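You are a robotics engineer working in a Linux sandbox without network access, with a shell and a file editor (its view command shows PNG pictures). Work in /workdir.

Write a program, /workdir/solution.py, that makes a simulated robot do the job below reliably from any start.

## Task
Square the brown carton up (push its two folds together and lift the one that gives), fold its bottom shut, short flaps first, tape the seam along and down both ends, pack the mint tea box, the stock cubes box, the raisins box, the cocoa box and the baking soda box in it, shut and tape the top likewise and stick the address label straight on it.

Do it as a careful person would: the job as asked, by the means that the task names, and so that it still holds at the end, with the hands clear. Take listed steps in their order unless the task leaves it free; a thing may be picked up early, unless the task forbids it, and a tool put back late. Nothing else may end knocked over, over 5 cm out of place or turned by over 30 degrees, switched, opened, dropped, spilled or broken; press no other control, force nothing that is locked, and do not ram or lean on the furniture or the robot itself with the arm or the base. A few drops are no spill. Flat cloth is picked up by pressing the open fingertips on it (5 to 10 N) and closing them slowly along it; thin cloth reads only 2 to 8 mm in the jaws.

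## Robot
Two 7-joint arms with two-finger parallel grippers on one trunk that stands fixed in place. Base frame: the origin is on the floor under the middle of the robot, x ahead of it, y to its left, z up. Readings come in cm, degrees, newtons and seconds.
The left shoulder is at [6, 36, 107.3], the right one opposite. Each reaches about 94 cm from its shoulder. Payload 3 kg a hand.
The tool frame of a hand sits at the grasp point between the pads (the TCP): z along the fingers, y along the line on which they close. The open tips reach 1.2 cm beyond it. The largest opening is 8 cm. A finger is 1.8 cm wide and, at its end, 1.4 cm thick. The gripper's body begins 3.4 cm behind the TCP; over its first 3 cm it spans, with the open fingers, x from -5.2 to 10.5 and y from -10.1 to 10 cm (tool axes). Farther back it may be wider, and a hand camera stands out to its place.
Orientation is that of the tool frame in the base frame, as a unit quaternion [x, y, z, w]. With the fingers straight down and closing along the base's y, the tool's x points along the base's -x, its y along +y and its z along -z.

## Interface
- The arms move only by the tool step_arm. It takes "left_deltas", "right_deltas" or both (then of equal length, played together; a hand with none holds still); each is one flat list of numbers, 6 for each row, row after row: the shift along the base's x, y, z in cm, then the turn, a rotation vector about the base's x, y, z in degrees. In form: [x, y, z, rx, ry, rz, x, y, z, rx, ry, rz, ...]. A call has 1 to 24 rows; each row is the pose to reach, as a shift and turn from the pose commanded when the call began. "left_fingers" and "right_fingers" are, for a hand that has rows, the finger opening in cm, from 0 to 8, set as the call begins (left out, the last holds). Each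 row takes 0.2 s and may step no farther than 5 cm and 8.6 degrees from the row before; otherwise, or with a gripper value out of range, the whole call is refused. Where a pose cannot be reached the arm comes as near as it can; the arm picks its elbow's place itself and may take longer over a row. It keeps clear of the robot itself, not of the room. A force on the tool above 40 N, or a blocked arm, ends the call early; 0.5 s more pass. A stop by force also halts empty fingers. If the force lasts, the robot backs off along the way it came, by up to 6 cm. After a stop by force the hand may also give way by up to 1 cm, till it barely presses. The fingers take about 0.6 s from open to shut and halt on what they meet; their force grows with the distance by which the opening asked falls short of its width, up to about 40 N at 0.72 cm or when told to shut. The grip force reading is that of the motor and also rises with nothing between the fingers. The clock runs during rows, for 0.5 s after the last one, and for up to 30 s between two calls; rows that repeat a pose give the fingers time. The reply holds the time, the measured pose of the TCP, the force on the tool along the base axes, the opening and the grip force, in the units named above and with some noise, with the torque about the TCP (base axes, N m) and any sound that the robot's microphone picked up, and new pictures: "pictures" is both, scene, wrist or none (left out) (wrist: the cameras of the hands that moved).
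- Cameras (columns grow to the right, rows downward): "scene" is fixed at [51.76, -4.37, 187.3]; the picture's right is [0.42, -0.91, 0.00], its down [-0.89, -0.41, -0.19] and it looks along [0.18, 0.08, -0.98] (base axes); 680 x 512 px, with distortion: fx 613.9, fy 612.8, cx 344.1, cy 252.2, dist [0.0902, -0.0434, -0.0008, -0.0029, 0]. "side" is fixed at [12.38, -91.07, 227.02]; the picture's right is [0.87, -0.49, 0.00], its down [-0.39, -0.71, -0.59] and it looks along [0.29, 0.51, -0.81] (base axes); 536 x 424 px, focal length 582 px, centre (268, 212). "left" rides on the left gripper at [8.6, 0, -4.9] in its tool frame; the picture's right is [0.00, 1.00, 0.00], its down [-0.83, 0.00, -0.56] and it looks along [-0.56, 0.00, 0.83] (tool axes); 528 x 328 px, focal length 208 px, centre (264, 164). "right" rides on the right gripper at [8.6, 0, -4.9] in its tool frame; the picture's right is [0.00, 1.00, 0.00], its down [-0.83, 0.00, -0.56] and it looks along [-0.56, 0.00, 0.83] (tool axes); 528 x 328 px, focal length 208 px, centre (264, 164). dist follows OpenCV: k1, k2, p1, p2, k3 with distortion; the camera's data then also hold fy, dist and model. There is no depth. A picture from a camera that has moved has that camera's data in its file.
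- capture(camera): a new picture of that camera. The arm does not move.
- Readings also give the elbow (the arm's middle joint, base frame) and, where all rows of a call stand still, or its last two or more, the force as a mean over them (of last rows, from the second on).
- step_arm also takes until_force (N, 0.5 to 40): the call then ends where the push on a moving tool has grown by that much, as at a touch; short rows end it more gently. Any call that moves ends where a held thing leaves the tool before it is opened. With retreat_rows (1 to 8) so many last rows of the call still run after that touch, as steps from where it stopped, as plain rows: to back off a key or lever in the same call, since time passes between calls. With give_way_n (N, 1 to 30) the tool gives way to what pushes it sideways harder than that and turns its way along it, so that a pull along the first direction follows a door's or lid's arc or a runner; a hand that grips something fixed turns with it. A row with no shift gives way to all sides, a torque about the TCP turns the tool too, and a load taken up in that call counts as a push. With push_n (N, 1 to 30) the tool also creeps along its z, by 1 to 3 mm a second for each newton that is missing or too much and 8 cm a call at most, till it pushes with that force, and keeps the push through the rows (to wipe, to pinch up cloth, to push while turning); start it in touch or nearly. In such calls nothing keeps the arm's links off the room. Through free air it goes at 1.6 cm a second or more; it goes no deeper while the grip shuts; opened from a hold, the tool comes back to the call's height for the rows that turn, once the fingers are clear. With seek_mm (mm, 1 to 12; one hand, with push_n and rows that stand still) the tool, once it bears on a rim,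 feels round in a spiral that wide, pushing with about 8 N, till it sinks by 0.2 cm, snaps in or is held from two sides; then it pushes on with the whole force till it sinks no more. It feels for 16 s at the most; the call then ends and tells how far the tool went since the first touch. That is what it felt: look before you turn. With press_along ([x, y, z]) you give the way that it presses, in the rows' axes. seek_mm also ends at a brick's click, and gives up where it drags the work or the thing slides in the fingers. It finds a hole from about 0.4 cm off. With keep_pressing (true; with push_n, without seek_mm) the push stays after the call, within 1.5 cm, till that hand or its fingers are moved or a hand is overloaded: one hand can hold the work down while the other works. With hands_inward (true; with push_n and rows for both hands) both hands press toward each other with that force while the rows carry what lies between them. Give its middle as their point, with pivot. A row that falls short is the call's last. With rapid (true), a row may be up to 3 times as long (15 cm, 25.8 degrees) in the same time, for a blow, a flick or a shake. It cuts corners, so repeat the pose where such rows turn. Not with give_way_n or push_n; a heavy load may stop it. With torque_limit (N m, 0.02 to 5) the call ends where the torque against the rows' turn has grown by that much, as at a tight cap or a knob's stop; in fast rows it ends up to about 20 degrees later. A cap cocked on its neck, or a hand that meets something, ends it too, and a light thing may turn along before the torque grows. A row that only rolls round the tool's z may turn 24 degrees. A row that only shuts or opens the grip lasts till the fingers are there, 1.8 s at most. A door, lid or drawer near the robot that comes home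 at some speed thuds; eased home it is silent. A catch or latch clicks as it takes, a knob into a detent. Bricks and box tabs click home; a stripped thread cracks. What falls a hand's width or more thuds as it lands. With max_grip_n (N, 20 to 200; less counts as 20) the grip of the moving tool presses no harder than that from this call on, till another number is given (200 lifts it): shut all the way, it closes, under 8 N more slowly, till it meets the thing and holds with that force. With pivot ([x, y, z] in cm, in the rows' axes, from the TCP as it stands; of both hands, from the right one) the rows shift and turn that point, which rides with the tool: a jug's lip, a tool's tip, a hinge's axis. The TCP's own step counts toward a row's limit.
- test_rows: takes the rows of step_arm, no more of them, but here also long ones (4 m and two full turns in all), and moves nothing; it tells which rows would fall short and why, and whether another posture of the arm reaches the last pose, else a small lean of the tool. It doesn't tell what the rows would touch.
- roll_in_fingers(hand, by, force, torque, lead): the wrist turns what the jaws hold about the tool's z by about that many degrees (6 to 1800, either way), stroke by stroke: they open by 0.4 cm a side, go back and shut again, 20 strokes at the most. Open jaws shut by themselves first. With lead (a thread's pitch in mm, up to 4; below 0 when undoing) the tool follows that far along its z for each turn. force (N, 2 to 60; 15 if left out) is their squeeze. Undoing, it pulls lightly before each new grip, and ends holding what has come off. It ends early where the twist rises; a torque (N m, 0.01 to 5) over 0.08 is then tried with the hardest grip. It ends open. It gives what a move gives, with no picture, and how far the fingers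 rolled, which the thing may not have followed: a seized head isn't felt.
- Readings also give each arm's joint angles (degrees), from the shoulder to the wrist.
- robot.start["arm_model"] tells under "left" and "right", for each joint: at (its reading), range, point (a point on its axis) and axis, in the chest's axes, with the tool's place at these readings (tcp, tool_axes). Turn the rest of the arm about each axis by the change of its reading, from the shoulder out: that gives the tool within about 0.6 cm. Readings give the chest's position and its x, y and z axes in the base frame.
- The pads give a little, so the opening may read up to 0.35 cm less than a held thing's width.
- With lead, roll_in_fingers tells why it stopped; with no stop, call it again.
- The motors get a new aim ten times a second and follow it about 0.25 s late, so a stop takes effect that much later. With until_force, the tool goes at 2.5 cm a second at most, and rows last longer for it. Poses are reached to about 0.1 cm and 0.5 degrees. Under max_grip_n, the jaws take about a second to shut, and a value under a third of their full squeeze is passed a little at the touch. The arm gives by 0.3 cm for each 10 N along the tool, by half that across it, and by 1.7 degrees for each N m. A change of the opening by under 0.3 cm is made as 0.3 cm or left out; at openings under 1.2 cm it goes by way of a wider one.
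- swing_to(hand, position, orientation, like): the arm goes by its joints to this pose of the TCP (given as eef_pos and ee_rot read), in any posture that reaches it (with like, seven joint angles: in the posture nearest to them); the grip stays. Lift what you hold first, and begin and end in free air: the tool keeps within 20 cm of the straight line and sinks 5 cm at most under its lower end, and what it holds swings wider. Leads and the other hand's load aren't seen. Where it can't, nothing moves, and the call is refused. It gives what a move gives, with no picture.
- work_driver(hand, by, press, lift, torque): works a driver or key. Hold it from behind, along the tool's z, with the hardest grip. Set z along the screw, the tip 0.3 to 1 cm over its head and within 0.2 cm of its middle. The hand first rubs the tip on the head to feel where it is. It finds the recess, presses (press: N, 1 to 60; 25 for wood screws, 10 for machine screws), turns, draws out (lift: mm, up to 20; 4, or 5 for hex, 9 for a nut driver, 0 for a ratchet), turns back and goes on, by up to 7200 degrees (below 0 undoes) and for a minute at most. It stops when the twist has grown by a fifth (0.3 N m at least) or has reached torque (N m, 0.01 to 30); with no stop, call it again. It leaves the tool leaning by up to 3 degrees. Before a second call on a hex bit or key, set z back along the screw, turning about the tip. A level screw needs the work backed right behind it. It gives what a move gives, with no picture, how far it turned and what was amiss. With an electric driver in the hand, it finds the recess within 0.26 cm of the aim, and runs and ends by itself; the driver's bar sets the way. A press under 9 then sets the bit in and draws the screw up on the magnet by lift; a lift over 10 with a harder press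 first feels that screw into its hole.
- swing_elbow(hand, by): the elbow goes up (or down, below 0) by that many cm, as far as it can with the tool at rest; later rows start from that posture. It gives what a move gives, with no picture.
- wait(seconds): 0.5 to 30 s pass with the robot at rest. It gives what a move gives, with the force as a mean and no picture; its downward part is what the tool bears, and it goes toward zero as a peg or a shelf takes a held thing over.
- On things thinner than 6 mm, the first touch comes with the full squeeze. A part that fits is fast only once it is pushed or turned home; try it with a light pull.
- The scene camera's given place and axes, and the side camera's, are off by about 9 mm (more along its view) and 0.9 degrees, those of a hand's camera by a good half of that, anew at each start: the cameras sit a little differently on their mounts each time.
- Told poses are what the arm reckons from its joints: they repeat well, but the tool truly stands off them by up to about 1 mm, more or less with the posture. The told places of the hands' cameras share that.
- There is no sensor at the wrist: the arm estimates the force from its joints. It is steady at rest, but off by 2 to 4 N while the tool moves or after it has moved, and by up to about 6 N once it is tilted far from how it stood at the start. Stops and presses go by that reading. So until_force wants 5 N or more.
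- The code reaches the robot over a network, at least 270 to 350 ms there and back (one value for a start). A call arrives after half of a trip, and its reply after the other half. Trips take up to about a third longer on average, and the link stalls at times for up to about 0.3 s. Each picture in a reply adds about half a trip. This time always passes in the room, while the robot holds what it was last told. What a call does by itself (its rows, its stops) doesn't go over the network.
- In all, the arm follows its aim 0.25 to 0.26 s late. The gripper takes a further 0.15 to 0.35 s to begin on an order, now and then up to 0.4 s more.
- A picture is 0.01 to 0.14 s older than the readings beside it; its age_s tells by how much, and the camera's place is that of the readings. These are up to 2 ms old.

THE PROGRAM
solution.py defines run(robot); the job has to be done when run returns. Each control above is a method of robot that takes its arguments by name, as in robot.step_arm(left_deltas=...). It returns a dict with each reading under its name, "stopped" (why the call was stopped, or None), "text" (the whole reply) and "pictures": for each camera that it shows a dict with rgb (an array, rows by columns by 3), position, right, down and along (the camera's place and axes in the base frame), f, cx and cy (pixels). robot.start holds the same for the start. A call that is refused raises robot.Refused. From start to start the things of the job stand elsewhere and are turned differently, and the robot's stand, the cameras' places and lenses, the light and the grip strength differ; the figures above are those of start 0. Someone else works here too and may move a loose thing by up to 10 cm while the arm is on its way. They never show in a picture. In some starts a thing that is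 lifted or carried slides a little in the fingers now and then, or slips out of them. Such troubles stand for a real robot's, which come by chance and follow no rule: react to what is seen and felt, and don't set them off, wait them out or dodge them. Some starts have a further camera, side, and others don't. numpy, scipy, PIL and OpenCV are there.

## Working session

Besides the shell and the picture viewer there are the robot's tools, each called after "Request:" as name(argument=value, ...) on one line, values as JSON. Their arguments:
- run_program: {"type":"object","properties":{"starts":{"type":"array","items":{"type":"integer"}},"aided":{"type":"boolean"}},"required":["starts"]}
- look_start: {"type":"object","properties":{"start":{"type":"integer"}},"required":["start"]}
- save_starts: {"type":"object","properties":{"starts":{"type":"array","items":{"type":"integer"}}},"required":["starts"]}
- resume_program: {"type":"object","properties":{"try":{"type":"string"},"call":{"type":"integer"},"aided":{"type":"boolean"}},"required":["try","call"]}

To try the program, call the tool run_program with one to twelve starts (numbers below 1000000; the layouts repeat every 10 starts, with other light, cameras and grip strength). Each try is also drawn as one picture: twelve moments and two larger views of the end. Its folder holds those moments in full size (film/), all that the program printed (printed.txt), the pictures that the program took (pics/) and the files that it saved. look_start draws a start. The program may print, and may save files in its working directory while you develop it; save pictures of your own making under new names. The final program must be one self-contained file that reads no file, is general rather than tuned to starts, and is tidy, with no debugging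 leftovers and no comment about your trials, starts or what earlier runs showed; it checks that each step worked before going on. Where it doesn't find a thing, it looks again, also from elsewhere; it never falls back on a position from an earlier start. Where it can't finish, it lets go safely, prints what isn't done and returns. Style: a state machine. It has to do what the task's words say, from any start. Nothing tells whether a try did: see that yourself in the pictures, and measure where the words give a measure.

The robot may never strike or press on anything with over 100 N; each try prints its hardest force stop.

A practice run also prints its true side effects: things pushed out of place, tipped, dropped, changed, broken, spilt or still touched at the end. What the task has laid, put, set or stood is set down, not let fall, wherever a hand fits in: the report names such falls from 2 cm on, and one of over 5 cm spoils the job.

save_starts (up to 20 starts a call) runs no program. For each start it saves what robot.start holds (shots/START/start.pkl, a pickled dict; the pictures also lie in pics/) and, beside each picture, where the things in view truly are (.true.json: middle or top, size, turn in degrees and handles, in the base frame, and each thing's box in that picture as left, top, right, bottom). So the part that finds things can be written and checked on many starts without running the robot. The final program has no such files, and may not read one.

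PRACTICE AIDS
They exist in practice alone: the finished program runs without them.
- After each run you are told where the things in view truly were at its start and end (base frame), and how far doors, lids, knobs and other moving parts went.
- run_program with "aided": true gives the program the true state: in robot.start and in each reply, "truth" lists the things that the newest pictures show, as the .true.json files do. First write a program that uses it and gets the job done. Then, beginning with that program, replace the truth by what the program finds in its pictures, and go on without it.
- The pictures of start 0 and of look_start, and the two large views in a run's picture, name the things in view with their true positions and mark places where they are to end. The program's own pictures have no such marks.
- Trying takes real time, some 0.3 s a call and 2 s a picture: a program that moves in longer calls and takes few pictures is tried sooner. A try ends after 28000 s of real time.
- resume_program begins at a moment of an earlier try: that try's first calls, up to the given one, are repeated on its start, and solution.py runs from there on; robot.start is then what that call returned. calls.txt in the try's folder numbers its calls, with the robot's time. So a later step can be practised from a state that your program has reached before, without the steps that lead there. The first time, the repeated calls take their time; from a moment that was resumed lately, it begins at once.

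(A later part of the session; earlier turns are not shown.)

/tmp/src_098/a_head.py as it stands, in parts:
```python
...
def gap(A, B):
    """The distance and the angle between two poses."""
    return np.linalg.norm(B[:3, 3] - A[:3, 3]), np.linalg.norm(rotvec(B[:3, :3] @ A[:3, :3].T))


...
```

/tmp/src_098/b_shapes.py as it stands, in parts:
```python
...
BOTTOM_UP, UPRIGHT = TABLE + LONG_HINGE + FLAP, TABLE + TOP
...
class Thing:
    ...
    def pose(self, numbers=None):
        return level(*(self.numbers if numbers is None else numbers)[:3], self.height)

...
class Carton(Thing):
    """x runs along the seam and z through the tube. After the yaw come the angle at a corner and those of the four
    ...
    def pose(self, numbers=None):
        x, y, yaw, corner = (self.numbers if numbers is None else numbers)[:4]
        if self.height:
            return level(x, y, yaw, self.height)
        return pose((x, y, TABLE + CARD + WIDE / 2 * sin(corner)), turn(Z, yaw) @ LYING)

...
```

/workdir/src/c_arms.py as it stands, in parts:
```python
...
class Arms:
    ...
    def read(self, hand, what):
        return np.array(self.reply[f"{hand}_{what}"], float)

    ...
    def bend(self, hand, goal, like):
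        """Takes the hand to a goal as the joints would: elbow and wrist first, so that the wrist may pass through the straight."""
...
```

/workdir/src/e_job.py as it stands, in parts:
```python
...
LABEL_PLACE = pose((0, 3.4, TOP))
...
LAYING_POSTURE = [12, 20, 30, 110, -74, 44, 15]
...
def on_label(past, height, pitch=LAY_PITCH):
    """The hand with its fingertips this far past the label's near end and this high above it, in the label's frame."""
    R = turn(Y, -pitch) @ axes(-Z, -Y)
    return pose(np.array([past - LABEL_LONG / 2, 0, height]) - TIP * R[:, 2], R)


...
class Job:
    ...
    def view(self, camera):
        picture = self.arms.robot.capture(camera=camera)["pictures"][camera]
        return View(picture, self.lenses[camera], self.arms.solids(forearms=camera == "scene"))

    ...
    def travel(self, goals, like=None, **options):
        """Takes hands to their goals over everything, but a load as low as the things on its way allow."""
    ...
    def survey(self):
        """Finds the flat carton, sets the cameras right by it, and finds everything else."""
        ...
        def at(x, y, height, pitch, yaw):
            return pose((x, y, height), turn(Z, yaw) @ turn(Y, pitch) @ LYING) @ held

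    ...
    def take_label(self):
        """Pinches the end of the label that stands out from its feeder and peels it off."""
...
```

```bash
cd /workdir; sed -n 560,830p src/e_job.py
```

```text
        frame, slab = self.flat_frame(numbers), centred(HIGH + 2 * FLAP, LONG + WIDE, 1.5) + Z * 0.75
        room = [np.vstack([apply(self.flat_frame(), slab), apply(frame, slab)])]
        for stance in (on_folds(2, 0, -1.2), on_folds(98, 0.5, 0, slide=-11, lean=(38, 8))):
            room += hand_at(4, frame @ stance["left"]) + hand_at(0, frame @ stance["right"])
        return room

    def opening_place(self):
        """The place for the flat carton that needs the least moving about."""
        here = self.carton.numbers[:3]
        fixed = self.gun.solids() + self.label.solids()
        places = [here] + [np.array([x, y, 0]) for x in np.arange(self.spot[0], 72, 2.0) for y in np.arange(-6, 20, 2.0)]
        margin = min(1, clearance(self.opening_room(here)[:1], fixed) - 0.2)
        best, least = None, np.inf
        for place in sorted(places, key=lambda place: np.hypot(*(place - here)[:2])):
            moved = place is not here
            cost = np.hypot(*(place - here)[:2]) + abs(place[2]) / 2 + 4 * moved
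            if cost < least and abs(place[2]) < 10 and place[1] > -7:
                room = self.opening_room(place)
                if clearance(room[1:], fixed) > 0.6 + 0.6 * moved and clearance(room[:1], fixed) >= margin:
                    cost += 12 * sum(clearance(box.solids(), room) < 1 for box in self.boxes)
                    best, least = (place, cost) if cost < least else (best, least)
        expect(best is not None, "there is no room to open the carton")
        return best

    # States

    def survey(self):
        """Finds the flat carton, sets the cameras right by it, and finds everything else."""
        for lens in self.lenses.values():
            lens[:] = 0
        self.arms.travel(PARKED, 100, opening=8)
        views = [self.view("scene")]
        places = search(views[0], self.carton.shape, self.carton.numbers, 25, self.carton.turns)
        if places:
            self.carton.numbers = places[0][0]
        middle = self.carton.pose()[:3, 3]
        near, beside, above = (165, 50, 36), (100, 36, 40), (135, 68, 30)
        for stations in ((near, beside), (beside, near), (beside, above), (above, beside)):
            views += self.views_from(middle, dict(zip(HANDS, stations)))
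        if not places:
            self.look_for(self.carton, views[::-1], HANDS, radius=25)
        for reaches in ((20, 20, 14, 14, 9, 9, 6), (4, 3, 3)):
            for hand in HANDS:
                centre_on_fingers([view for view in views if view.lens is self.lenses[hand]])
            self.carton.numbers, support = fit(self.carton.shape, self.carton.numbers, self.carton.spread, views, self.lenses, reaches)
        expect(support > SURE, "the views of the flat carton do not agree")
        for thing in self.things()[1:]:
            self.look_for(thing, views[:1], ["left" if thing in self.boxes else "right"], radius=27)
        self.edge = front_edge(views[0], self.things())
        self.left_limit = max(box.numbers[1] for box in self.boxes)
        aside = max(self.gun.numbers[1] + 22, -1)
        self.spot = np.array([max(63 - aside / 2, self.edge + 9.5), aside, SEAM])
        return self.make_room

    def make_room(self):
        """Moves a box aside that stands in the carton's way, or that the open carton would hide."""
        work = apply(level(*self.spot, TABLE), block((-16, 20), (-13, 14), (0, 20)))
        keep_out, opened = self.opening_room(self.opening_place()) + [work], self.opened_carton().solids()
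        in_the_way = [box for box in self.boxes if clearance(box.solids(), keep_out) < 1]
        hidden = [box for box in self.boxes if not any(self.usable_grasps(box, False, opened))]
        if any(self.move_aside(box, keep_out) for box in in_the_way + hidden) or any(map(self.drag_box, in_the_way)):
            return self.make_room
        expect(not in_the_way, "there is no room for the boxes")
        return self.slide_flat

    def slide_flat(self):
        """Slides the flat carton to where both hands get at its folds."""
        place = self.opening_place()
        if np.array_equal(place, self.carton.numbers[:3]):
            return self.square_up

        def stance(numbers, height):
            return goals_of(self.flat_frame(numbers), {hand: pose((-2, 11.5 * side, height + 2.2 - 0.1 * side), axes(-Z, side * Y))
                                                       for hand, side in SIDES.items()})

        self.approach_carton(lambda: stance(self.carton.numbers, 8), opening=0)
        start = self.carton.numbers[:3]
        self.arms.move(stance(start, 1.4), step=2)
        self.arms.move(stance(start, 0), step=0.5, hold=2)
        self.arms.move(ways_of(np.eye(4), [stance(start + share * (place - start), 0) for share in (0.25, 0.5, 0.75, 1)]), step=1, degrees=2)
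        self.arms.shift(HANDS, Z * 6)
        self.carton.numbers[:3] = place
        self.look_at_carton(corner=0.1, flaps=(0.1,) * 4)
        return self.make_room

    def square_up(self):
        """Pushes the folds together, lifts the left one, bends the carton past square and lays it on a long wall."""
        self.approach_carton(lambda: goals_of(shifted(self.flat_frame(), Z * 8), on_folds(2, 0, -1.2)), opening={"left": 4, "right": 0})
        frame = self.flat_frame()

        def opened(corner):
            return on_folds(corner, max(13, level_slope(corner)), squeeze=np.interp(corner, [15, 40], [0.6, 0.1]),
                            slide=np.interp(corner, [40, 125], [0, -11]), sink=np.interp(corner, [20, 50], [0, 0.8]),
                            lean=(np.interp(corner, [50, 125], [0, 38]), np.interp(corner, [50, 125], [0, 18])))

        def laid(share):
            corner = 102 - 4 * share
            hands = on_folds(corner, level_slope(corner) * (1 - share) + 0.5 * share, 0.2, -11, 0.8 * (1 - share), (38, 18 - 10 * share))
            return {"left": shifted(hands["left"], Z * max(2.3 - hands["left"][2, 3], 0)), "right": shifted(hands["right"], -Z * 0.8 * share)}

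        gently = dict(step=1.2, degrees=4)
        self.arms.move(goals_of(shifted(frame, Z * 1.2), on_folds(2, 0, -1.2)), step=2.5)
        self.arms.move(goals_of(shifted(frame, Z * 0.1), on_folds(2, 0, -1.2)), step=0.3)
        self.arms.move(goals_of(frame, on_folds(2, 0, 0.6)), hold=2, **gently)
        self.arms.move(ways_of(frame, [on_folds(2 + slope, slope, 0.6) for slope in (0.5, 1, 2, 3, 5, 7, 9, 11, 13)]), **gently)
        self.arms.move(ways_of(frame, [opened(corner) for corner in range(18, 133, 3)]), **gently)
        self.arms.wait(12)
        self.arms.move(ways_of(frame, [opened(132) | on_folds(corner, level_slope(corner), 0.2, -11, 0.8, (38, 18)) for corner in range(126, 101, -6)]
                               + [laid(share) for share in np.linspace(0, 1, 12)[1:]]), hold=2, **gently)
        self.arms.shift(["right"], frame[:3, :3] @ [0, -4, 1], step=1.5)
        self.arms.shift(["left"], frame[:3, :3] @ [0, 2, 4], step=1.5)
        self.carton.numbers[:4] = *apply(frame, [0, -3.5, 0])[:2], self.carton.numbers[2], 90
        self.look_at_carton(corner=12)
        expect(abs(self.carton.numbers[3] - 90) < 15, "the carton is not square")
        return self.stand_up

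    def stand_up(self):
        """Takes the lying carton by a flap and stands it on its place, bottom up."""
        def grasp():
            x, y, _ = WIDE / 2 * np.array([cos(self.carton.numbers[3]), sin(self.carton.numbers[3]), 0])
            return pose((x, y + CARD / 2, 10.3), axes(-Z, X))

        self.park("left")
        self.approach_carton(lambda: {"right": self.carton.pose() @ shifted(grasp(), Z * 6)}, opening=3.5)
        lying, held = self.carton.pose(), grasp()
        self.arms.move({"right": lying @ held}, step=2)
        self.take("right", self.carton, CARD, 3.5)

        def at(x, y, height, pitch, yaw):
            return pose((x, y, height), turn(Z, yaw) @ turn(Y, pitch) @ LYING) @ held

        x, y, _ = self.spot
        near = min(x, 62)
        self.arms.shift(["right"], Z * 6, step=1.5)
        self.arms.move({"right": [at(near, y, 89, 0, 0), at(near, y, 90.5, 30, 0), at(near, y, 90.5, 60, 0), at(near, y, 89, 90, 0)]}, step=2, degrees=6)
        self.arms.move({"right": [at(near + share * (x - near), y, 88.5, 90, share * (SEAM - 90)) for share in (0.25, 0.5, 0.75, 1)]}, degrees=6)
        self.arms.move({"right": at(x, y, BOTTOM_UP - 0.05, 90, SEAM - 90)}, step=0.5, hold=2)
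        self.let_go("right")
        self.arms.shift(["right"], Z * 6)
        self.carton = Carton([*self.spot, self.carton.numbers[3], 0, 0, 0, 0], BOTTOM_UP)
        self.look_at_carton(corner=6)
        self.done("square the carton up")
        return self.fold_short_flaps

    def fold_short_flaps(self):
        """Bends both short flaps well past level and holds them there, so that they stay about level."""
        def stance(angle, back=0.0):
            hands = {}
            for hand, flap in (("right", 1), ("left", 3)):
                point, normal = flap_contact(flap, angle, np.interp(angle, [-10, 0, 45, 90, 135], [6.8, 6.2, 5.0, 3.8, 3.9]))
                leans = (leaning(flap, lean, turn(Z, 12) @ Y * SIDES[hand]) for lean in range(15, -41, -5))
                hands[hand] = self.arms.first_reached(hand, (
                    self.carton.pose() @ tip_on(R, point + back * normal, normal, 8, np.sign(R[:, 1] @ inward_of(flap))) for R in leans))
            return hands

        def hover():
            return {hand: shifted(T, Z * 5) for hand, T in stance(first, 2).items()}

        first = min(self.carton.numbers[5], self.carton.numbers[7], 0)
        self.approach_carton(hover, opening=8)
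        self.arms.move(stance(first, 2), step=2.5)
        self.arms.move(ways_of(np.eye(4), [stance(angle) for angle in [*np.arange(first, 152, 10), 156, 163]]), step=1.5, degrees=5)
        self.arms.wait(8)
        bent = all(gap(self.arms.at(hand), self.arms.aim[hand])[0] < 1 for hand in HANDS)
        self.carton.numbers[[5, 7]] = 95
        self.arms.move(ways_of(np.eye(4), [stance(angle) for angle in range(150, 79, -10)] + [hover()]), step=2, degrees=5)
        expect(bent, "a short flap is not bent far enough")
        self.look_at_carton()
        return self.fold_long_flaps

    def fold_long_flaps(self):
        """Folds both long flaps shut and holds them there, so that they stay more than half shut."""
        def stance(angle, back=0.0):
            hands = {}
            for hand, flap in (("right", 0), ("left", 2)):
                point, normal = flap_contact(flap, angle, 4.5)
                hands[hand] = self.carton.pose() @ tip_on(leaning(flap, 35, -inward_of(flap)), point + back * normal, normal, 6)
            return hands

        def outside(up):
            return {hand: shifted(T, self.carton.pose()[:3, :3] @ [0, -SIDES[hand] * first / 17, up]) for hand, T in stance(first, 3.6).items()}

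        first = min(self.carton.numbers[4], self.carton.numbers[6], 0)
        self.approach_carton(lambda: outside(7), opening=6)
        self.arms.move(ways_of(np.eye(4), [outside(0), stance(first, 3.6)]), step=2)
        self.arms.move(ways_of(np.eye(4), [stance(angle) for angle in np.linspace(first, 70, 8)]), step=0.5, until_force=14)
        self.arms.move(ways_of(np.eye(4), [stance(angle) for angle in (80, 90, 95)]), step=1.5, hold=2)
        self.arms.wait(5)
        self.arms.move({hand: shifted(self.arms.aim[hand], self.carton.pose()[:3, :3] @ [0, 5 * side, 9]) for hand, side in SIDES.items()}, step=2)
        self.carton.numbers[[4, 6]] = 52
        self.look_at_carton(flaps=(15, 0.1, 15, 0.1))
        expect(min(self.carton.numbers[[4, 6]]) > 40, "the long flaps stand too far open")
        self.done("fold its top shut" if self.carton.height == UPRIGHT else "fold its bottom shut")
        return self.take_gun

    def find_gun(self):
        """Finds the gun wherever and however it has come to lie, and works it back to its place, plate down."""
        self.park()
        self.gun, views = FallenGun(self.gun), [self.view("scene")]
        for station in ((170, 62, 36), (100, 48, 36)):
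            views += self.views_from(np.array([80, self.spot[1] - 14, TABLE]), {"right": station})
        self.look_for(self.carton, views, HANDS)
        for view in views:
            view.masked += self.carton.solids()
        self.look_for(self.gun, views, ["right"], radius=38)
        T = self.gun.pose()
        if T[2, 2] > 0.96 and np.max(np.divide(gap(T, Gun(self.gun_home).pose()), (10, 40))) < 1 and self.room_at_handle(T) > 0.5:
            self.gun = Gun([*T[:2, 3], yaw_of(T)])
            return self.take_gun
        if not (self.tip_gun() if abs(T[2, 1]) > 0.55 else self.hang_gun()):
            self.drag_gun()
        return self.find_gun

    def take_gun(self):
        """Takes the tape gun deep in the fingers, after sliding it out from beside the label's feeder if need be."""
        self.bring_carton_back()
        self.park()
        self.look_at_gun()
        if self.gun_home is None:
            self.gun_home = self.gun.numbers.copy()
        for _ in range(2):
            free = self.free_place(self.gun.numbers)
            if not np.array_equal(free, self.gun.numbers):
                self.slide_gun(free)
                self.look_at_gun()
        self.grip_gun(GUN_GRASP)
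        self.slid = None
        expect(self.follow_gun(), "the gun lies askew in the fingers")
        self.arms.shift(["right"], Z * 2.5, step=1)
        return self.return_gun if self.taped else self.start_tape

    def start_tape(self):
        """Holds the carton shut with the left hand and presses the tape's end on the far wall."""
        waiting = shifted(self.gun_pose(END + 4, UPRIGHT - self.carton.height - TAIL, 0), -18 * self.carton.pose()[:3, 1])
        self.travel({"right": waiting}, step=3, degrees=6, like=TAPING_POSTURE)
        self.arms.lift_elbow("right")
        expect(self.carton_in_place(), "the carton has been moved")
        self.travel({"left": self.holding("near", 7)}, opening=4)
        self.hold_carton(("near", -0.5), step=1, hold=2)
        self.follow_carton()
        expect(self.follow_gun(), "the gun has slid in the fingers")
        self.roll((END + 4, -TAIL, 0), step=2)
        expect(self.follow_gun(), "the gun has slid in the fingers")
        self.arms.sounds.clear()
        self.roll((END + 1.75, -TAIL, 0), step=1, hold=2)
        for far in (END - 0.7, END - 1.3):
            self.roll((far, -TAIL, 0), step=0.3, hold=2)
            if "rip" in self.arms.sounds:
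                self.roll((far - 0.6, 0, 0), step=0.6, hold=2)
                return self.tape_seam
        self.roll((END + 4, -TAIL, 0), step=2)
        raise Trouble("the tape does not stick")

    def tape_seam(self):
        """Rolls the tape over the far edge, feels for the top and runs along the seam, while the left hand makes way."""
        self.roll((END + 0.6, 1, 3), (END + 0.2, 2.0, 6), (END - 1, 2.2, 8), step=0.6, degrees=3, hold=2)
        self.follow_gun()
        expect(self.arms.touch("right", self.gun_pose(END - 1, -0.5, 8), step=0.1, force=6), "the roller does not meet the carton")
        held, top = self.held["right"], ROLLER_RADIUS - PRESS
        held.grasp = shifted(held.grasp, X * (self.gun_pose(END - 1, ROLLER_RADIUS, 8) - self.arms.aim["right"])[2, 3])
        self.roll((END - 1, top, 8), (END - 7, top, 8), step=0.6, hold=2)
        self.hold_carton(("near", 4), ("near", 4, 18), ("beside", 5, 12), ("beside", 2))
        self.arms.lift_elbow("left")
        self.hold_carton(("beside", -0.8), step=0.7, hold=2)
        self.follow_gun()
        self.roll((END - 7, top, 8), (END - 12, top, 0), (0.3 - END, top, 0), step=0.8, degrees=2, hold=2)
        return self.end_tape

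    def end_tape(self):
        """Rolls the tape down the near wall and cuts it by tilting the gun."""
        self.roll((-END - 0.8, 1.6, 15), (-END - 2, 0.9, 40), (-END - 2.3, -0.9, 80), step=3, degrees=6)
```

```bash
cd /workdir; cat src/c_arms.py; cat dev/build.py
```

```text
# -------------------------------------------------------------------------------------------------------------- arms

HANDS = ("left", "right")
SIDES = {"left": 1, "right": -1}
CAMERA = pose([8.6, 0, -4.9], axes([-0.5636, 0, 0.826], Y))
LIGHTEST, HARDEST = 20, 200
POSTURES = [[0, 15, 0, 110, 0, 35, roll] for roll in (-45, 60, -150)]


class Trouble(Exception):
    """A step did not work out."""


def expect(condition, complaint):
    if not condition:
        raise Trouble(complaint)


def view_pose(target, azimuth, elevation, away):
    """The hand's pose from which its camera looks at the target."""
    out = turn(Z, azimuth) @ turn(Y, -elevation) @ X
    return pose(target + away * out, axes(-out, np.cross(out, Z))) @ np.linalg.inv(CAMERA)


class Kinematics:
    """One arm's forward and inverse kinematics, from the robot's own description."""

    def __init__(self, model, chest):
        self.zero = np.radians(model["at"])
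        self.low, self.high = (np.radians(model["range"]) + np.radians([3, -3])).T
        self.rolls = np.array(model["range"][6]) + (8, -8)
        self.low[[3, 6]], self.high[[1, 6]] = (np.radians(36), -np.inf), (np.radians(88), np.inf)
        self.points = apply(chest, model["point"])
        self.axes = np.array([unit(chest[:3, :3] @ axis) for axis in model["axis"]])
        self.tool = chest @ pose(model["tcp"], axes(model["tool_axes"][2], np.array(model["tool_axes"][0])))

    def chain(self, q):
        R, p = np.eye(3), np.zeros(3)
        points, directions = np.empty((7, 3)), np.empty((7, 3))
        for k in range(7):
            points[k], directions[k] = R @ self.points[k] + p, R @ self.axes[k]
            R = R @ cv2.Rodrigues(self.axes[k] * (q[k] - self.zero[k]))[0]
            p = points[k] - R @ self.points[k]
        return pose(p, R) @ self.tool, points, directions

    def solve(self, T, seed):
        """Joint angles near the seed that reach T, or None."""
        q = np.radians(seed)
        for _ in range(40):
            q = np.clip(q, self.low, self.high)
            now, points, directions = self.chain(q)
            error = np.r_[(T[:3, 3] - now[:3, 3]) / 30, cv2.Rodrigues(T[:3, :3] @ now[:3, :3].T)[0][:, 0]]
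            if np.linalg.norm(error) < 2e-3:
                return np.degrees(q) if self.rolls[0] < np.degrees(q[6]) < self.rolls[1] else None
            J = np.vstack([np.cross(directions, now[:3, 3] - points).T / 30, directions.T])
            for _ in range(2):
                step = J.T @ np.linalg.solve(J @ J.T + 1e-3 * np.eye(6), error)
                J[:, ((q <= self.low) & (step < 0)) | ((q >= self.high) & (step > 0))] = 0
            q = q + step * min(1, 0.4 / max(np.abs(step).max(), 1e-9))
        return None

    def follow(self, way, q):
        """The joint angles after a way through these poses, or None."""
        for T in way:
            before, q = q, self.solve(T, q)
            if q is None or np.abs(q - before).max() > 70:
                return None
        return q

    def posture(self, T):
        return next((q for q in (self.solve(T, seed) for seed in POSTURES) if q is not None), None)


class Arms:
    """Moves both arms by absolute poses and keeps their last readings."""

    def __init__(self, robot):
        self.robot, self.reply = robot, robot.start
        chest = pose(self.reply["chest position"], np.array(self.reply["chest axes"]).T)
        self.kinematics = {hand: Kinematics(self.reply["arm_model"][hand], chest) for hand in HANDS}
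        self.aim = {hand: self.at(hand) for hand in HANDS}
        self.load = {hand: [] for hand in HANDS}
        self.sounds, self.force = [], dict.fromkeys(HANDS, HARDEST)

    def read(self, hand, what):
        return np.array(self.reply[f"{hand}_{what}"], float)

    def at(self, hand):
        return pose(self.read(hand, "eef_pos"), Rotation.from_quat(self.read(hand, "ee_rot")).as_matrix())

    def reaches(self, hand, *poses):
        return all(self.kinematics[hand].posture(T) is not None for T in poses)

    def strain(self, hand, T):
        """How far the wrist is from an easy bend and roll with the hand at a pose that it reaches."""
        *_, bend, roll = self.kinematics[hand].posture(T)
        return max(25 - bend, 0) + max(abs(roll + 45) - 115, 0)

    def forearm(self, hand, T):
        """The room that the forearm is likely to take up with the hand at a pose that it reaches."""
        _, joints, directions = self.kinematics[hand].chain(np.radians(self.kinematics[hand].posture(T)))
        bulge = joints[5] - 7.5 * SIDES[hand] * directions[5]
        return np.vstack([centred(10, 10, 10) + point for point in (joints[3], joints[5], bulge)])

    def first_reached(self, hand, poses):
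        """The first of the poses that the hand reaches with room to spare."""
        T = next((T for T in poses if self.reaches(hand, T, shifted(T, HOVER * Z + X))), None)
        expect(T is not None, f"the {hand} arm does not reach that far")
        return T

    def solids(self, forearms):
        solids = []
        for hand in HANDS:
            solids += self.room(hand, self.at(hand))
            if forearms:
                joint = block((-7, 7), (-7, 7), (-5, 5))
                solids.append(np.vstack([joint + self.read(hand, "elbow"), joint + apply(self.at(hand), -22 * Z)]))
        return solids

    def call(self, control, **arguments):
        """Runs a control and returns why it ended early, if it did."""
        try:
            self.reply = getattr(self.robot, control)(**arguments)
        except self.robot.Refused as refusal:
            return f"refused: {refusal}"
        self.sounds += re.findall(r"\w+", " ".join(re.findall(r"heard:(.*)", self.reply["text"])))
        return self.reply["stopped"] or ("out of reach" if "out of reach" in self.reply["text"] else None)

    def wait(self, seconds):
        self.call("wait", seconds=seconds)

    def lift_elbow(self, hand):
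        self.move({hand: self.aim[hand]})
        if self.call("swing_elbow", hand=hand, by=25):
            self.aim[hand] = self.at(hand)

    def rows(self, ways, step, degrees):
        """The hands' ways cut into short steps, each hand reaching its n-th pose when the other does."""
        ways = {hand: [self.aim[hand], *np.reshape(way, (-1, 4, 4))] for hand, way in ways.items()}
        rows = []
        for k in range(max(map(len, ways.values())) - 1):
            legs = {hand: (way[min(k, len(way) - 1)], way[min(k + 1, len(way) - 1)]) for hand, way in ways.items()}
            count = int(np.ceil(max(np.max(np.divide(gap(*leg), (step, degrees))) for leg in legs.values()) - 1e-3))
            rows += [{hand: blend(*leg, (n + 1) / count) for hand, leg in legs.items()} for n in range(count)]
        return rows or [{hand: way[-1] for hand, way in ways.items()}]

    def apart(self, ways):
        """Whether the hands and their loads keep clear of each other on these ways."""
        return all(clearance(*(self.room(hand, row.get(hand, self.aim[hand])) for hand in HANDS)) > 1
                   for row in self.rows(ways, step=5, degrees=15))

    def clears(self, hand, way, obstacles):
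        """Whether the hand and its load keep clear of the obstacles from the first pose of this way to the last."""
        return all(clearance(self.room(hand, blend(A, B, share)), obstacles) > 1.2
                   for A, B in zip(way, way[1:]) for share in (0, 1 / 3, 2 / 3, 1))

    def room(self, hand, T):
        return [apply(T, solid) for solid in hand_solids(float(self.read(hand, "opening"))) + self.load[hand]]

    def attempt(self, ways, step=4.5, degrees=8.0, hold=0, opening=None, **options):
        """Takes the hands through their poses and holds the last; returns why that ended early, if it did."""
        rows = self.rows(ways, step, degrees)
        rows += rows[-1:] * hold
        for first in range(0, len(rows), 24):
            part = rows[first:first + 24]
            for hand, aim in ((hand, self.aim[hand]) for hand in ways):
                options[f"{hand}_deltas"] = [float(number) for row in part for number in (
                    *(row[hand][:3, 3] - aim[:3, 3]), *rotvec(row[hand][:3, :3] @ aim[:3, :3].T))]
                if opening is not None:
                    options[f"{hand}_fingers"] = float(opening[hand] if isinstance(opening, dict) else opening)
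            stop = self.call("step_arm", **options)
            self.aim.update({hand: self.at(hand) for hand in HANDS} if stop else part[-1])
            if stop:
                return stop
        return None

    def move(self, ways, **options):
        stop = self.attempt(ways, **options)
        expect(not stop, f"a move ended early: {stop}")

    def touch(self, hand, goal, step, force):
        """Goes straight toward the goal until the push on the hand grows by this force; returns whether it did."""
        start = self.aim[hand]
        stop = self.attempt({hand: goal}, step=step, until_force=force)
        expect(not stop or "as was asked" in stop, f"a move ended early: {stop}")
        if stop:
            way, gone = (T[:3, 3] - start[:3, 3] for T in (goal, self.at(hand)))
            self.aim[hand] = blend(start, goal, gone @ way / (way @ way))
        return bool(stop)

    def shift(self, hands, by, **options):
        self.move({hand: shifted(self.aim[hand], by) for hand in hands}, **options)

    def grip(self, hand, opening, force=HARDEST):
        limit, self.force[hand] = {} if force == self.force[hand] else {"max_grip_n": force}, force
        stop = self.attempt({hand: self.aim[hand]}, opening=opening, hold=3 if force == HARDEST else 9, **limit)
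        expect(not stop or "left the tool" in stop, f"a grip ended early: {stop}")

    def raised(self, hand, T, floor):
        lowest = np.vstack(self.room(hand, T))[:, 2].min()
        return shifted(T, Z * max(floor - lowest, 0))

    def route(self, hand, goal, floor, like):
        """A way to the goal that stays above the floor's height and that the arm can follow, or None."""
        start = self.aim[hand]
        tilt = np.cross(start[:3, 2], goal[:3, 2]) + 1e-9 * X
        lean = np.degrees(np.arctan2(np.linalg.norm(tilt), start[:3, 2] @ goal[:3, 2]))
        roll = rotvec((turn(tilt, lean) @ start[:3, :3]).T @ goal[:3, :3])[2]
        for by in (roll, roll - 360 * np.sign(roll)):
            shares = np.linspace(0, 1, 2 + int(max(np.hypot(by, lean) / 23, gap(start, goal)[0] / 13)))
            way = [self.raised(hand, pose(blend(start, goal, s)[:3, 3], turn(tilt, s * lean) @ start[:3, :3] @ turn(Z, s * by)), floor)
                   for s in shares] + [goal]
            end = self.kinematics[hand].follow(way, self.read(hand, "joint angles"))
            if end is not None and (like is None or np.abs(end - like)[4:].max() < 100):
                return way
        return None

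    def travel(self, goals, floor, opening=None, like=None, **options):
        """Takes hands up over the floor's height, across and down to their goals: together, or else one at a time."""
        like = {hand: None for hand in goals} | (like or {})
        for hand in HANDS:
            if np.max(np.divide(gap(self.aim[hand], self.at(hand)), (0.35, 2))) > 1:
                self.aim[hand] = self.at(hand)
        ways = {hand: self.route(hand, goal, floor, like[hand]) for hand, goal in goals.items()}
        if all(ways.values()) and self.apart(ways) and self.follow(ways, opening=opening, **options):
            return
        up = {hand: self.raised(hand, self.aim[hand], floor) for hand in HANDS}
        self.follow({hand: [T, shifted(T, SIDES[hand] * Y * max(32 - SIDES[hand] * T[1, 3], 0))] for hand, T in up.items()}, **options)
        for hand, goal in goals.items():
            way = self.route(hand, goal, floor, like[hand])
            if not (way and self.follow({hand: way}, opening=opening, **options)):
                self.follow({hand: self.raised(hand, self.aim[hand], floor + 5)}, opening=opening, **options)
                above = [self.raised(hand, shifted(goal, SIDES[hand] * Y * aside), floor + 5) for aside in (8, 0)]
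                self.swing(hand, next((T for T in above if self.reaches(hand, T)), self.raised(hand, goal, floor)), like[hand])
                self.move({hand: [self.raised(hand, goal, floor), goal]}, **options)

    def follow(self, ways, **options):
        """Whether the hands got through their ways; only the arms' own limits may keep them from it."""
        stop = self.attempt(ways, **options)
        expect(not stop or re.search("reach|near", stop), f"a move ended early: {stop}")
        return not stop

    def bend(self, hand, goal, like):
        """Takes the hand to a goal as the joints would: elbow and wrist first, so that the wrist may pass through the straight."""
        arm, start = self.kinematics[hand], self.read(hand, "joint angles")
        end = arm.solve(goal, like)
        expect(end is not None, f"the {hand} arm does not reach that far")
        between = np.where(np.isin(range(7), (3, 5)), end, start)
        first, *way = (arm.chain(np.radians(q))[0] for q in [*np.linspace(start, between, 12), *np.linspace(between, end, 12)[1:]])
        self.move({hand: [T @ np.linalg.inv(first) @ self.aim[hand] for T in way] + [goal]}, step=3, degrees=7)

    def swing(self, hand, goal, like):
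        like = self.kinematics[hand].posture(goal) if like is None else like
        expect(like is not None, f"the {hand} arm does not reach that far")
        stop = self.call("swing_to", hand=hand, position=goal[:3, 3].tolist(), like=[float(angle) for angle in like],
                         orientation=Rotation.from_matrix(goal[:3, :3]).as_quat().tolist())
        self.aim[hand] = self.at(hand) if stop else goal
        expect(not stop, f"a swing ended early: {stop}")

#!/usr/bin/env python3
"""build.py [final] | [resume=run:call] [stop=a,b] [start=name] [patch=code] [quiet]"""
import sys,glob,re,base64,zlib,py_compile
src=''.join(open(f).read() for f in sorted(glob.glob('/workdir/src/[a-z]_*.py')))
o=dict(a.split('=',1) if '=' in a else (a,1) for a in sys.argv[1:])
if o.get('patch','').startswith('@'): o['patch']=open(o['patch'][1:]).read()
if 'final' not in o:
    states=re.findall(r'    def (\w+)\(self\):',src[src.index('    # States'):src.index('    # The machine')])
    res=''
    if 'resume' in o:
        run,call=o['resume'].split(':')
        f=sorted(glob.glob(f'/workdir/runs/{run}*/state_{int(call):03d}_*.pkl') if call.isdigit() else glob.glob(f'/workdir/runs/{run}*/state_*_{call}.pkl'))[-1]
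        print(f); res=base64.b64encode(zlib.compress(open(f,'rb').read())).decode()
    import pickle; src+=f"\nMODEL={pickle.load(open('/workdir/shots/1/start.pkl','rb'))['arm_model']!r}"
    src+=f"\nSTATES_={states!r}\nRESUME={res!r}\nSTOP={o.get('stop','').split(',')!r}\nSTART={o.get('start')!r}\nPATCH={o.get('patch','')!r}\nVERBOSE={'quiet' not in o}\n"+open('/workdir/dev/hook.py').read()
open('/workdir/solution.py','w').write(src); py_compile.compile('/workdir/solution.py',doraise=True)
```

```bash
cd /workdir; cat dev/hook.py; cat dev/p14.py; ls -t runs | head -3; nproc
```

```text
# ---- development only
import sys, pickle, base64, time, traceback, zlib
np.set_printoptions(precision=1, suppress=True, linewidth=200)
class Proxy:
    def __init__(self, robot, calls=0):
        self.r, self.calls, self.start, self.Refused, self.truth = robot, calls, robot.start, robot.Refused, {}
        self.log = open("log.txt", "w")
    def __getattr__(self, name):
        f = getattr(self.r, name)
        def g(**kw):
            try: out = f(**kw)
            except self.Refused as e:
                self.calls += 1; self.log.write(f"#{self.calls} {name} REFUSED {e}\n"); self.calls -= 1
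                if "broke the call" in str(e): raise Halt
                raise
            self.calls += 1
            for t in out.get("truth", []) or []: self.truth[t["name"]] = t
            s = f"#{self.calls} {name} " + " ".join(f"{k}={v}" for k, v in kw.items() if "deltas" not in k and k not in ("position", "orientation", "like"))
            if name != "capture":
                s += f" t={out['clock']}"
                for h in HANDS:
                    if h + "_deltas" in kw or kw.get("hand") == h or name == "wait":
                        s += f" |{h[0]} n={len(kw.get(h + '_deltas', [])) // 6} p={np.array(out[h+'_eef_pos'])} F={np.array(out[h+'_wrist_force'])} M={np.round(out[h+'_moment'],2).tolist()} o={out[h+'_opening']} q={np.round(out[h+'_joint angles']).astype(int).tolist()}"
                s += " " + " ; ".join(l[:200] for l in out["text"].split("\n") if l and not l.startswith(("clock", "left_", "right_", "chest", "left joints", "right joints")))
            self.log.write(s + "\n"); self.log.flush()
            return out
        return g
_view = Job.view
def view(self, camera):
    P = self.arms.robot
    picture = P.capture(camera=camera)["pictures"][camera]
    solids = self.arms.solids(forearms=camera == "scene")
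    pickle.dump(dict(picture=picture, camera=camera, solids=solids, lens=self.lenses[camera].copy(), truth=dict(P.truth), job=frozen(self)), open(f"view_{P.calls:03d}.pkl", "wb"))
    return View(picture, self.lenses[camera], solids)
Job.view = view
_fit = fit
def fit(shape, guess, spread, views, *a, **k):
    out = _fit(shape, guess, spread, views, *a, **k)
    if PROXY: PROXY.log.write(f"    fit {getattr(getattr(shape, '__self__', None), 'name', '?')} {len(views)} views {np.array(guess)} -> {out[0]} {out[1]:.2f}\n")
    return out
def frozen(o):
    if isinstance(o, (Job, Thing, Arms, Kinematics)):
        return ("obj", type(o).__name__, {k: frozen(v) for k, v in o.__dict__.items() if k not in ("robot", "reply")})
    if callable(o): return None
    if isinstance(o, Held): return ("held2", o.thing.name, (o.grasp, o.width, o.opening))
    if isinstance(o, list): return [frozen(v) for v in o]
    if isinstance(o, dict): return {k: frozen(v) for k, v in o.items()}
    return o
def thawed(o):
    if isinstance(o, tuple) and len(o) == 3 and isinstance(o[0], str) and o[0] == "obj":
        t = object.__new__(globals()[o[1]]); t.__dict__.update({k: thawed(v) for k, v in o[2].items()}); return t
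    if isinstance(o, list): return [thawed(v) for v in o]
    if isinstance(o, dict): return {k: thawed(v) for k, v in o.items()}
    return o
PROXY = None
class Halt(BaseException): pass
def watch(name):
    method = getattr(Job, name)
    def state(self):
        P = self.arms.robot
        pickle.dump((name, P.calls, frozen(self)), open(f"state_{P.calls:03d}_{name}.pkl", "wb"))
        if name in STOP and P.calls > FIRST: raise Halt
        P.log.write(f"== {name}\n"); t0 = time.process_time()
        try:
            return method(self)
        except Trouble as e:
            P.log.write(f"!! {e}\n"); raise
        finally:
            flaps = {"".join(w[0] for w in n.split()[2:]): round(t["now"]) for n, t in P.truth.items() if "now" in t and "carton" in n}
            P.log.write(f"   carton {self.carton.numbers} {flaps} cpu {time.process_time() - t0:.1f}\n")
    state.__name__, state.__doc__ = name, method.__doc__
    setattr(Job, name, state)
for _name in STATES_: watch(_name)
def run(robot):
    global PROXY, FIRST
    if RESUME:
        name, FIRST, job = pickle.loads(zlib.decompress(base64.b64decode(RESUME)))
        PROXY = Proxy(robot, FIRST); job = thawed(job)
        job.arms.robot, job.arms.reply = PROXY, robot.start
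        if "clock" not in robot.start: job.arms.reply = robot.wait(seconds=0.5); PROXY.calls += 1
        job.held = {h: Held(next(t for t in job.things() if t.name == v[1]), *v[2]) for h, v in job.__dict__.get("held", {}).items()}
        for h, v in job.held.items():
            if abs(v.grasp[2, 3]) > 40: v.grasp = np.linalg.inv(v.thing.pose()) @ v.grasp
        name = START or {"tape": "start_tape"}.get(name, name)
        PROXY.start = dict(job.arms.reply, arm_model=MODEL); fresh = Job(PROXY)
        job.arms.kinematics = fresh.arms.kinematics
        for a, b in [(job, fresh), (job.arms, fresh.arms), (job.gun, fresh.gun), (job.label, fresh.label), (job.carton, fresh.carton)] + [(box, Box(box.name, box.numbers)) for box in job.boxes + job.packed]:
            for k, v in b.__dict__.items(): a.__dict__.setdefault(k, v)
    else:
        PROXY = Proxy(robot); job, name, FIRST = Job(PROXY), "survey", 0
    try:
        exec(PATCH, globals() | dict(job=job))
        job.run(getattr(job, name))
    except Halt: print("halted")
    except Exception: print(' < '.join(f'{f.name}:{f.line[:60]}' for f in traceback.extract_tb(sys.exc_info()[2])[::-1][:5]), repr(sys.exc_info()[1]))
job.arms.aim={h:job.arms.at(h) for h in HANDS}
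job.interrupted=job.start_tape
098_start44
098_start46
098_start42
2
```

```bash
cd /workdir; cat > dev/p16.py <<'EOF'
job.survey()
job.carton = Carton([*job.spot, 90, 90, 90, 90, 90], UPRIGHT)
try:
    job.take_label()
    job.arms.bend("right", job.carton.pose() @ LABEL_PLACE @ on_label(1.8, 20), LAYING_POSTURE)
    job.travel({"right": job.carton.pose() @ LABEL_PLACE @ on_label(1.8, 12)})
    job.view("right"); job.view("scene")
    print("ok", job.arms.read("right", "joint angles"), gap(job.arms.at("right"), job.arms.aim["right"]))
except Trouble as e:
    print("TROUBLE", e, job.arms.read("right", "joint angles"))
raise Halt
EOF
dev/build.py quiet patch=@dev/p16.py
```

```text
(no output)
```

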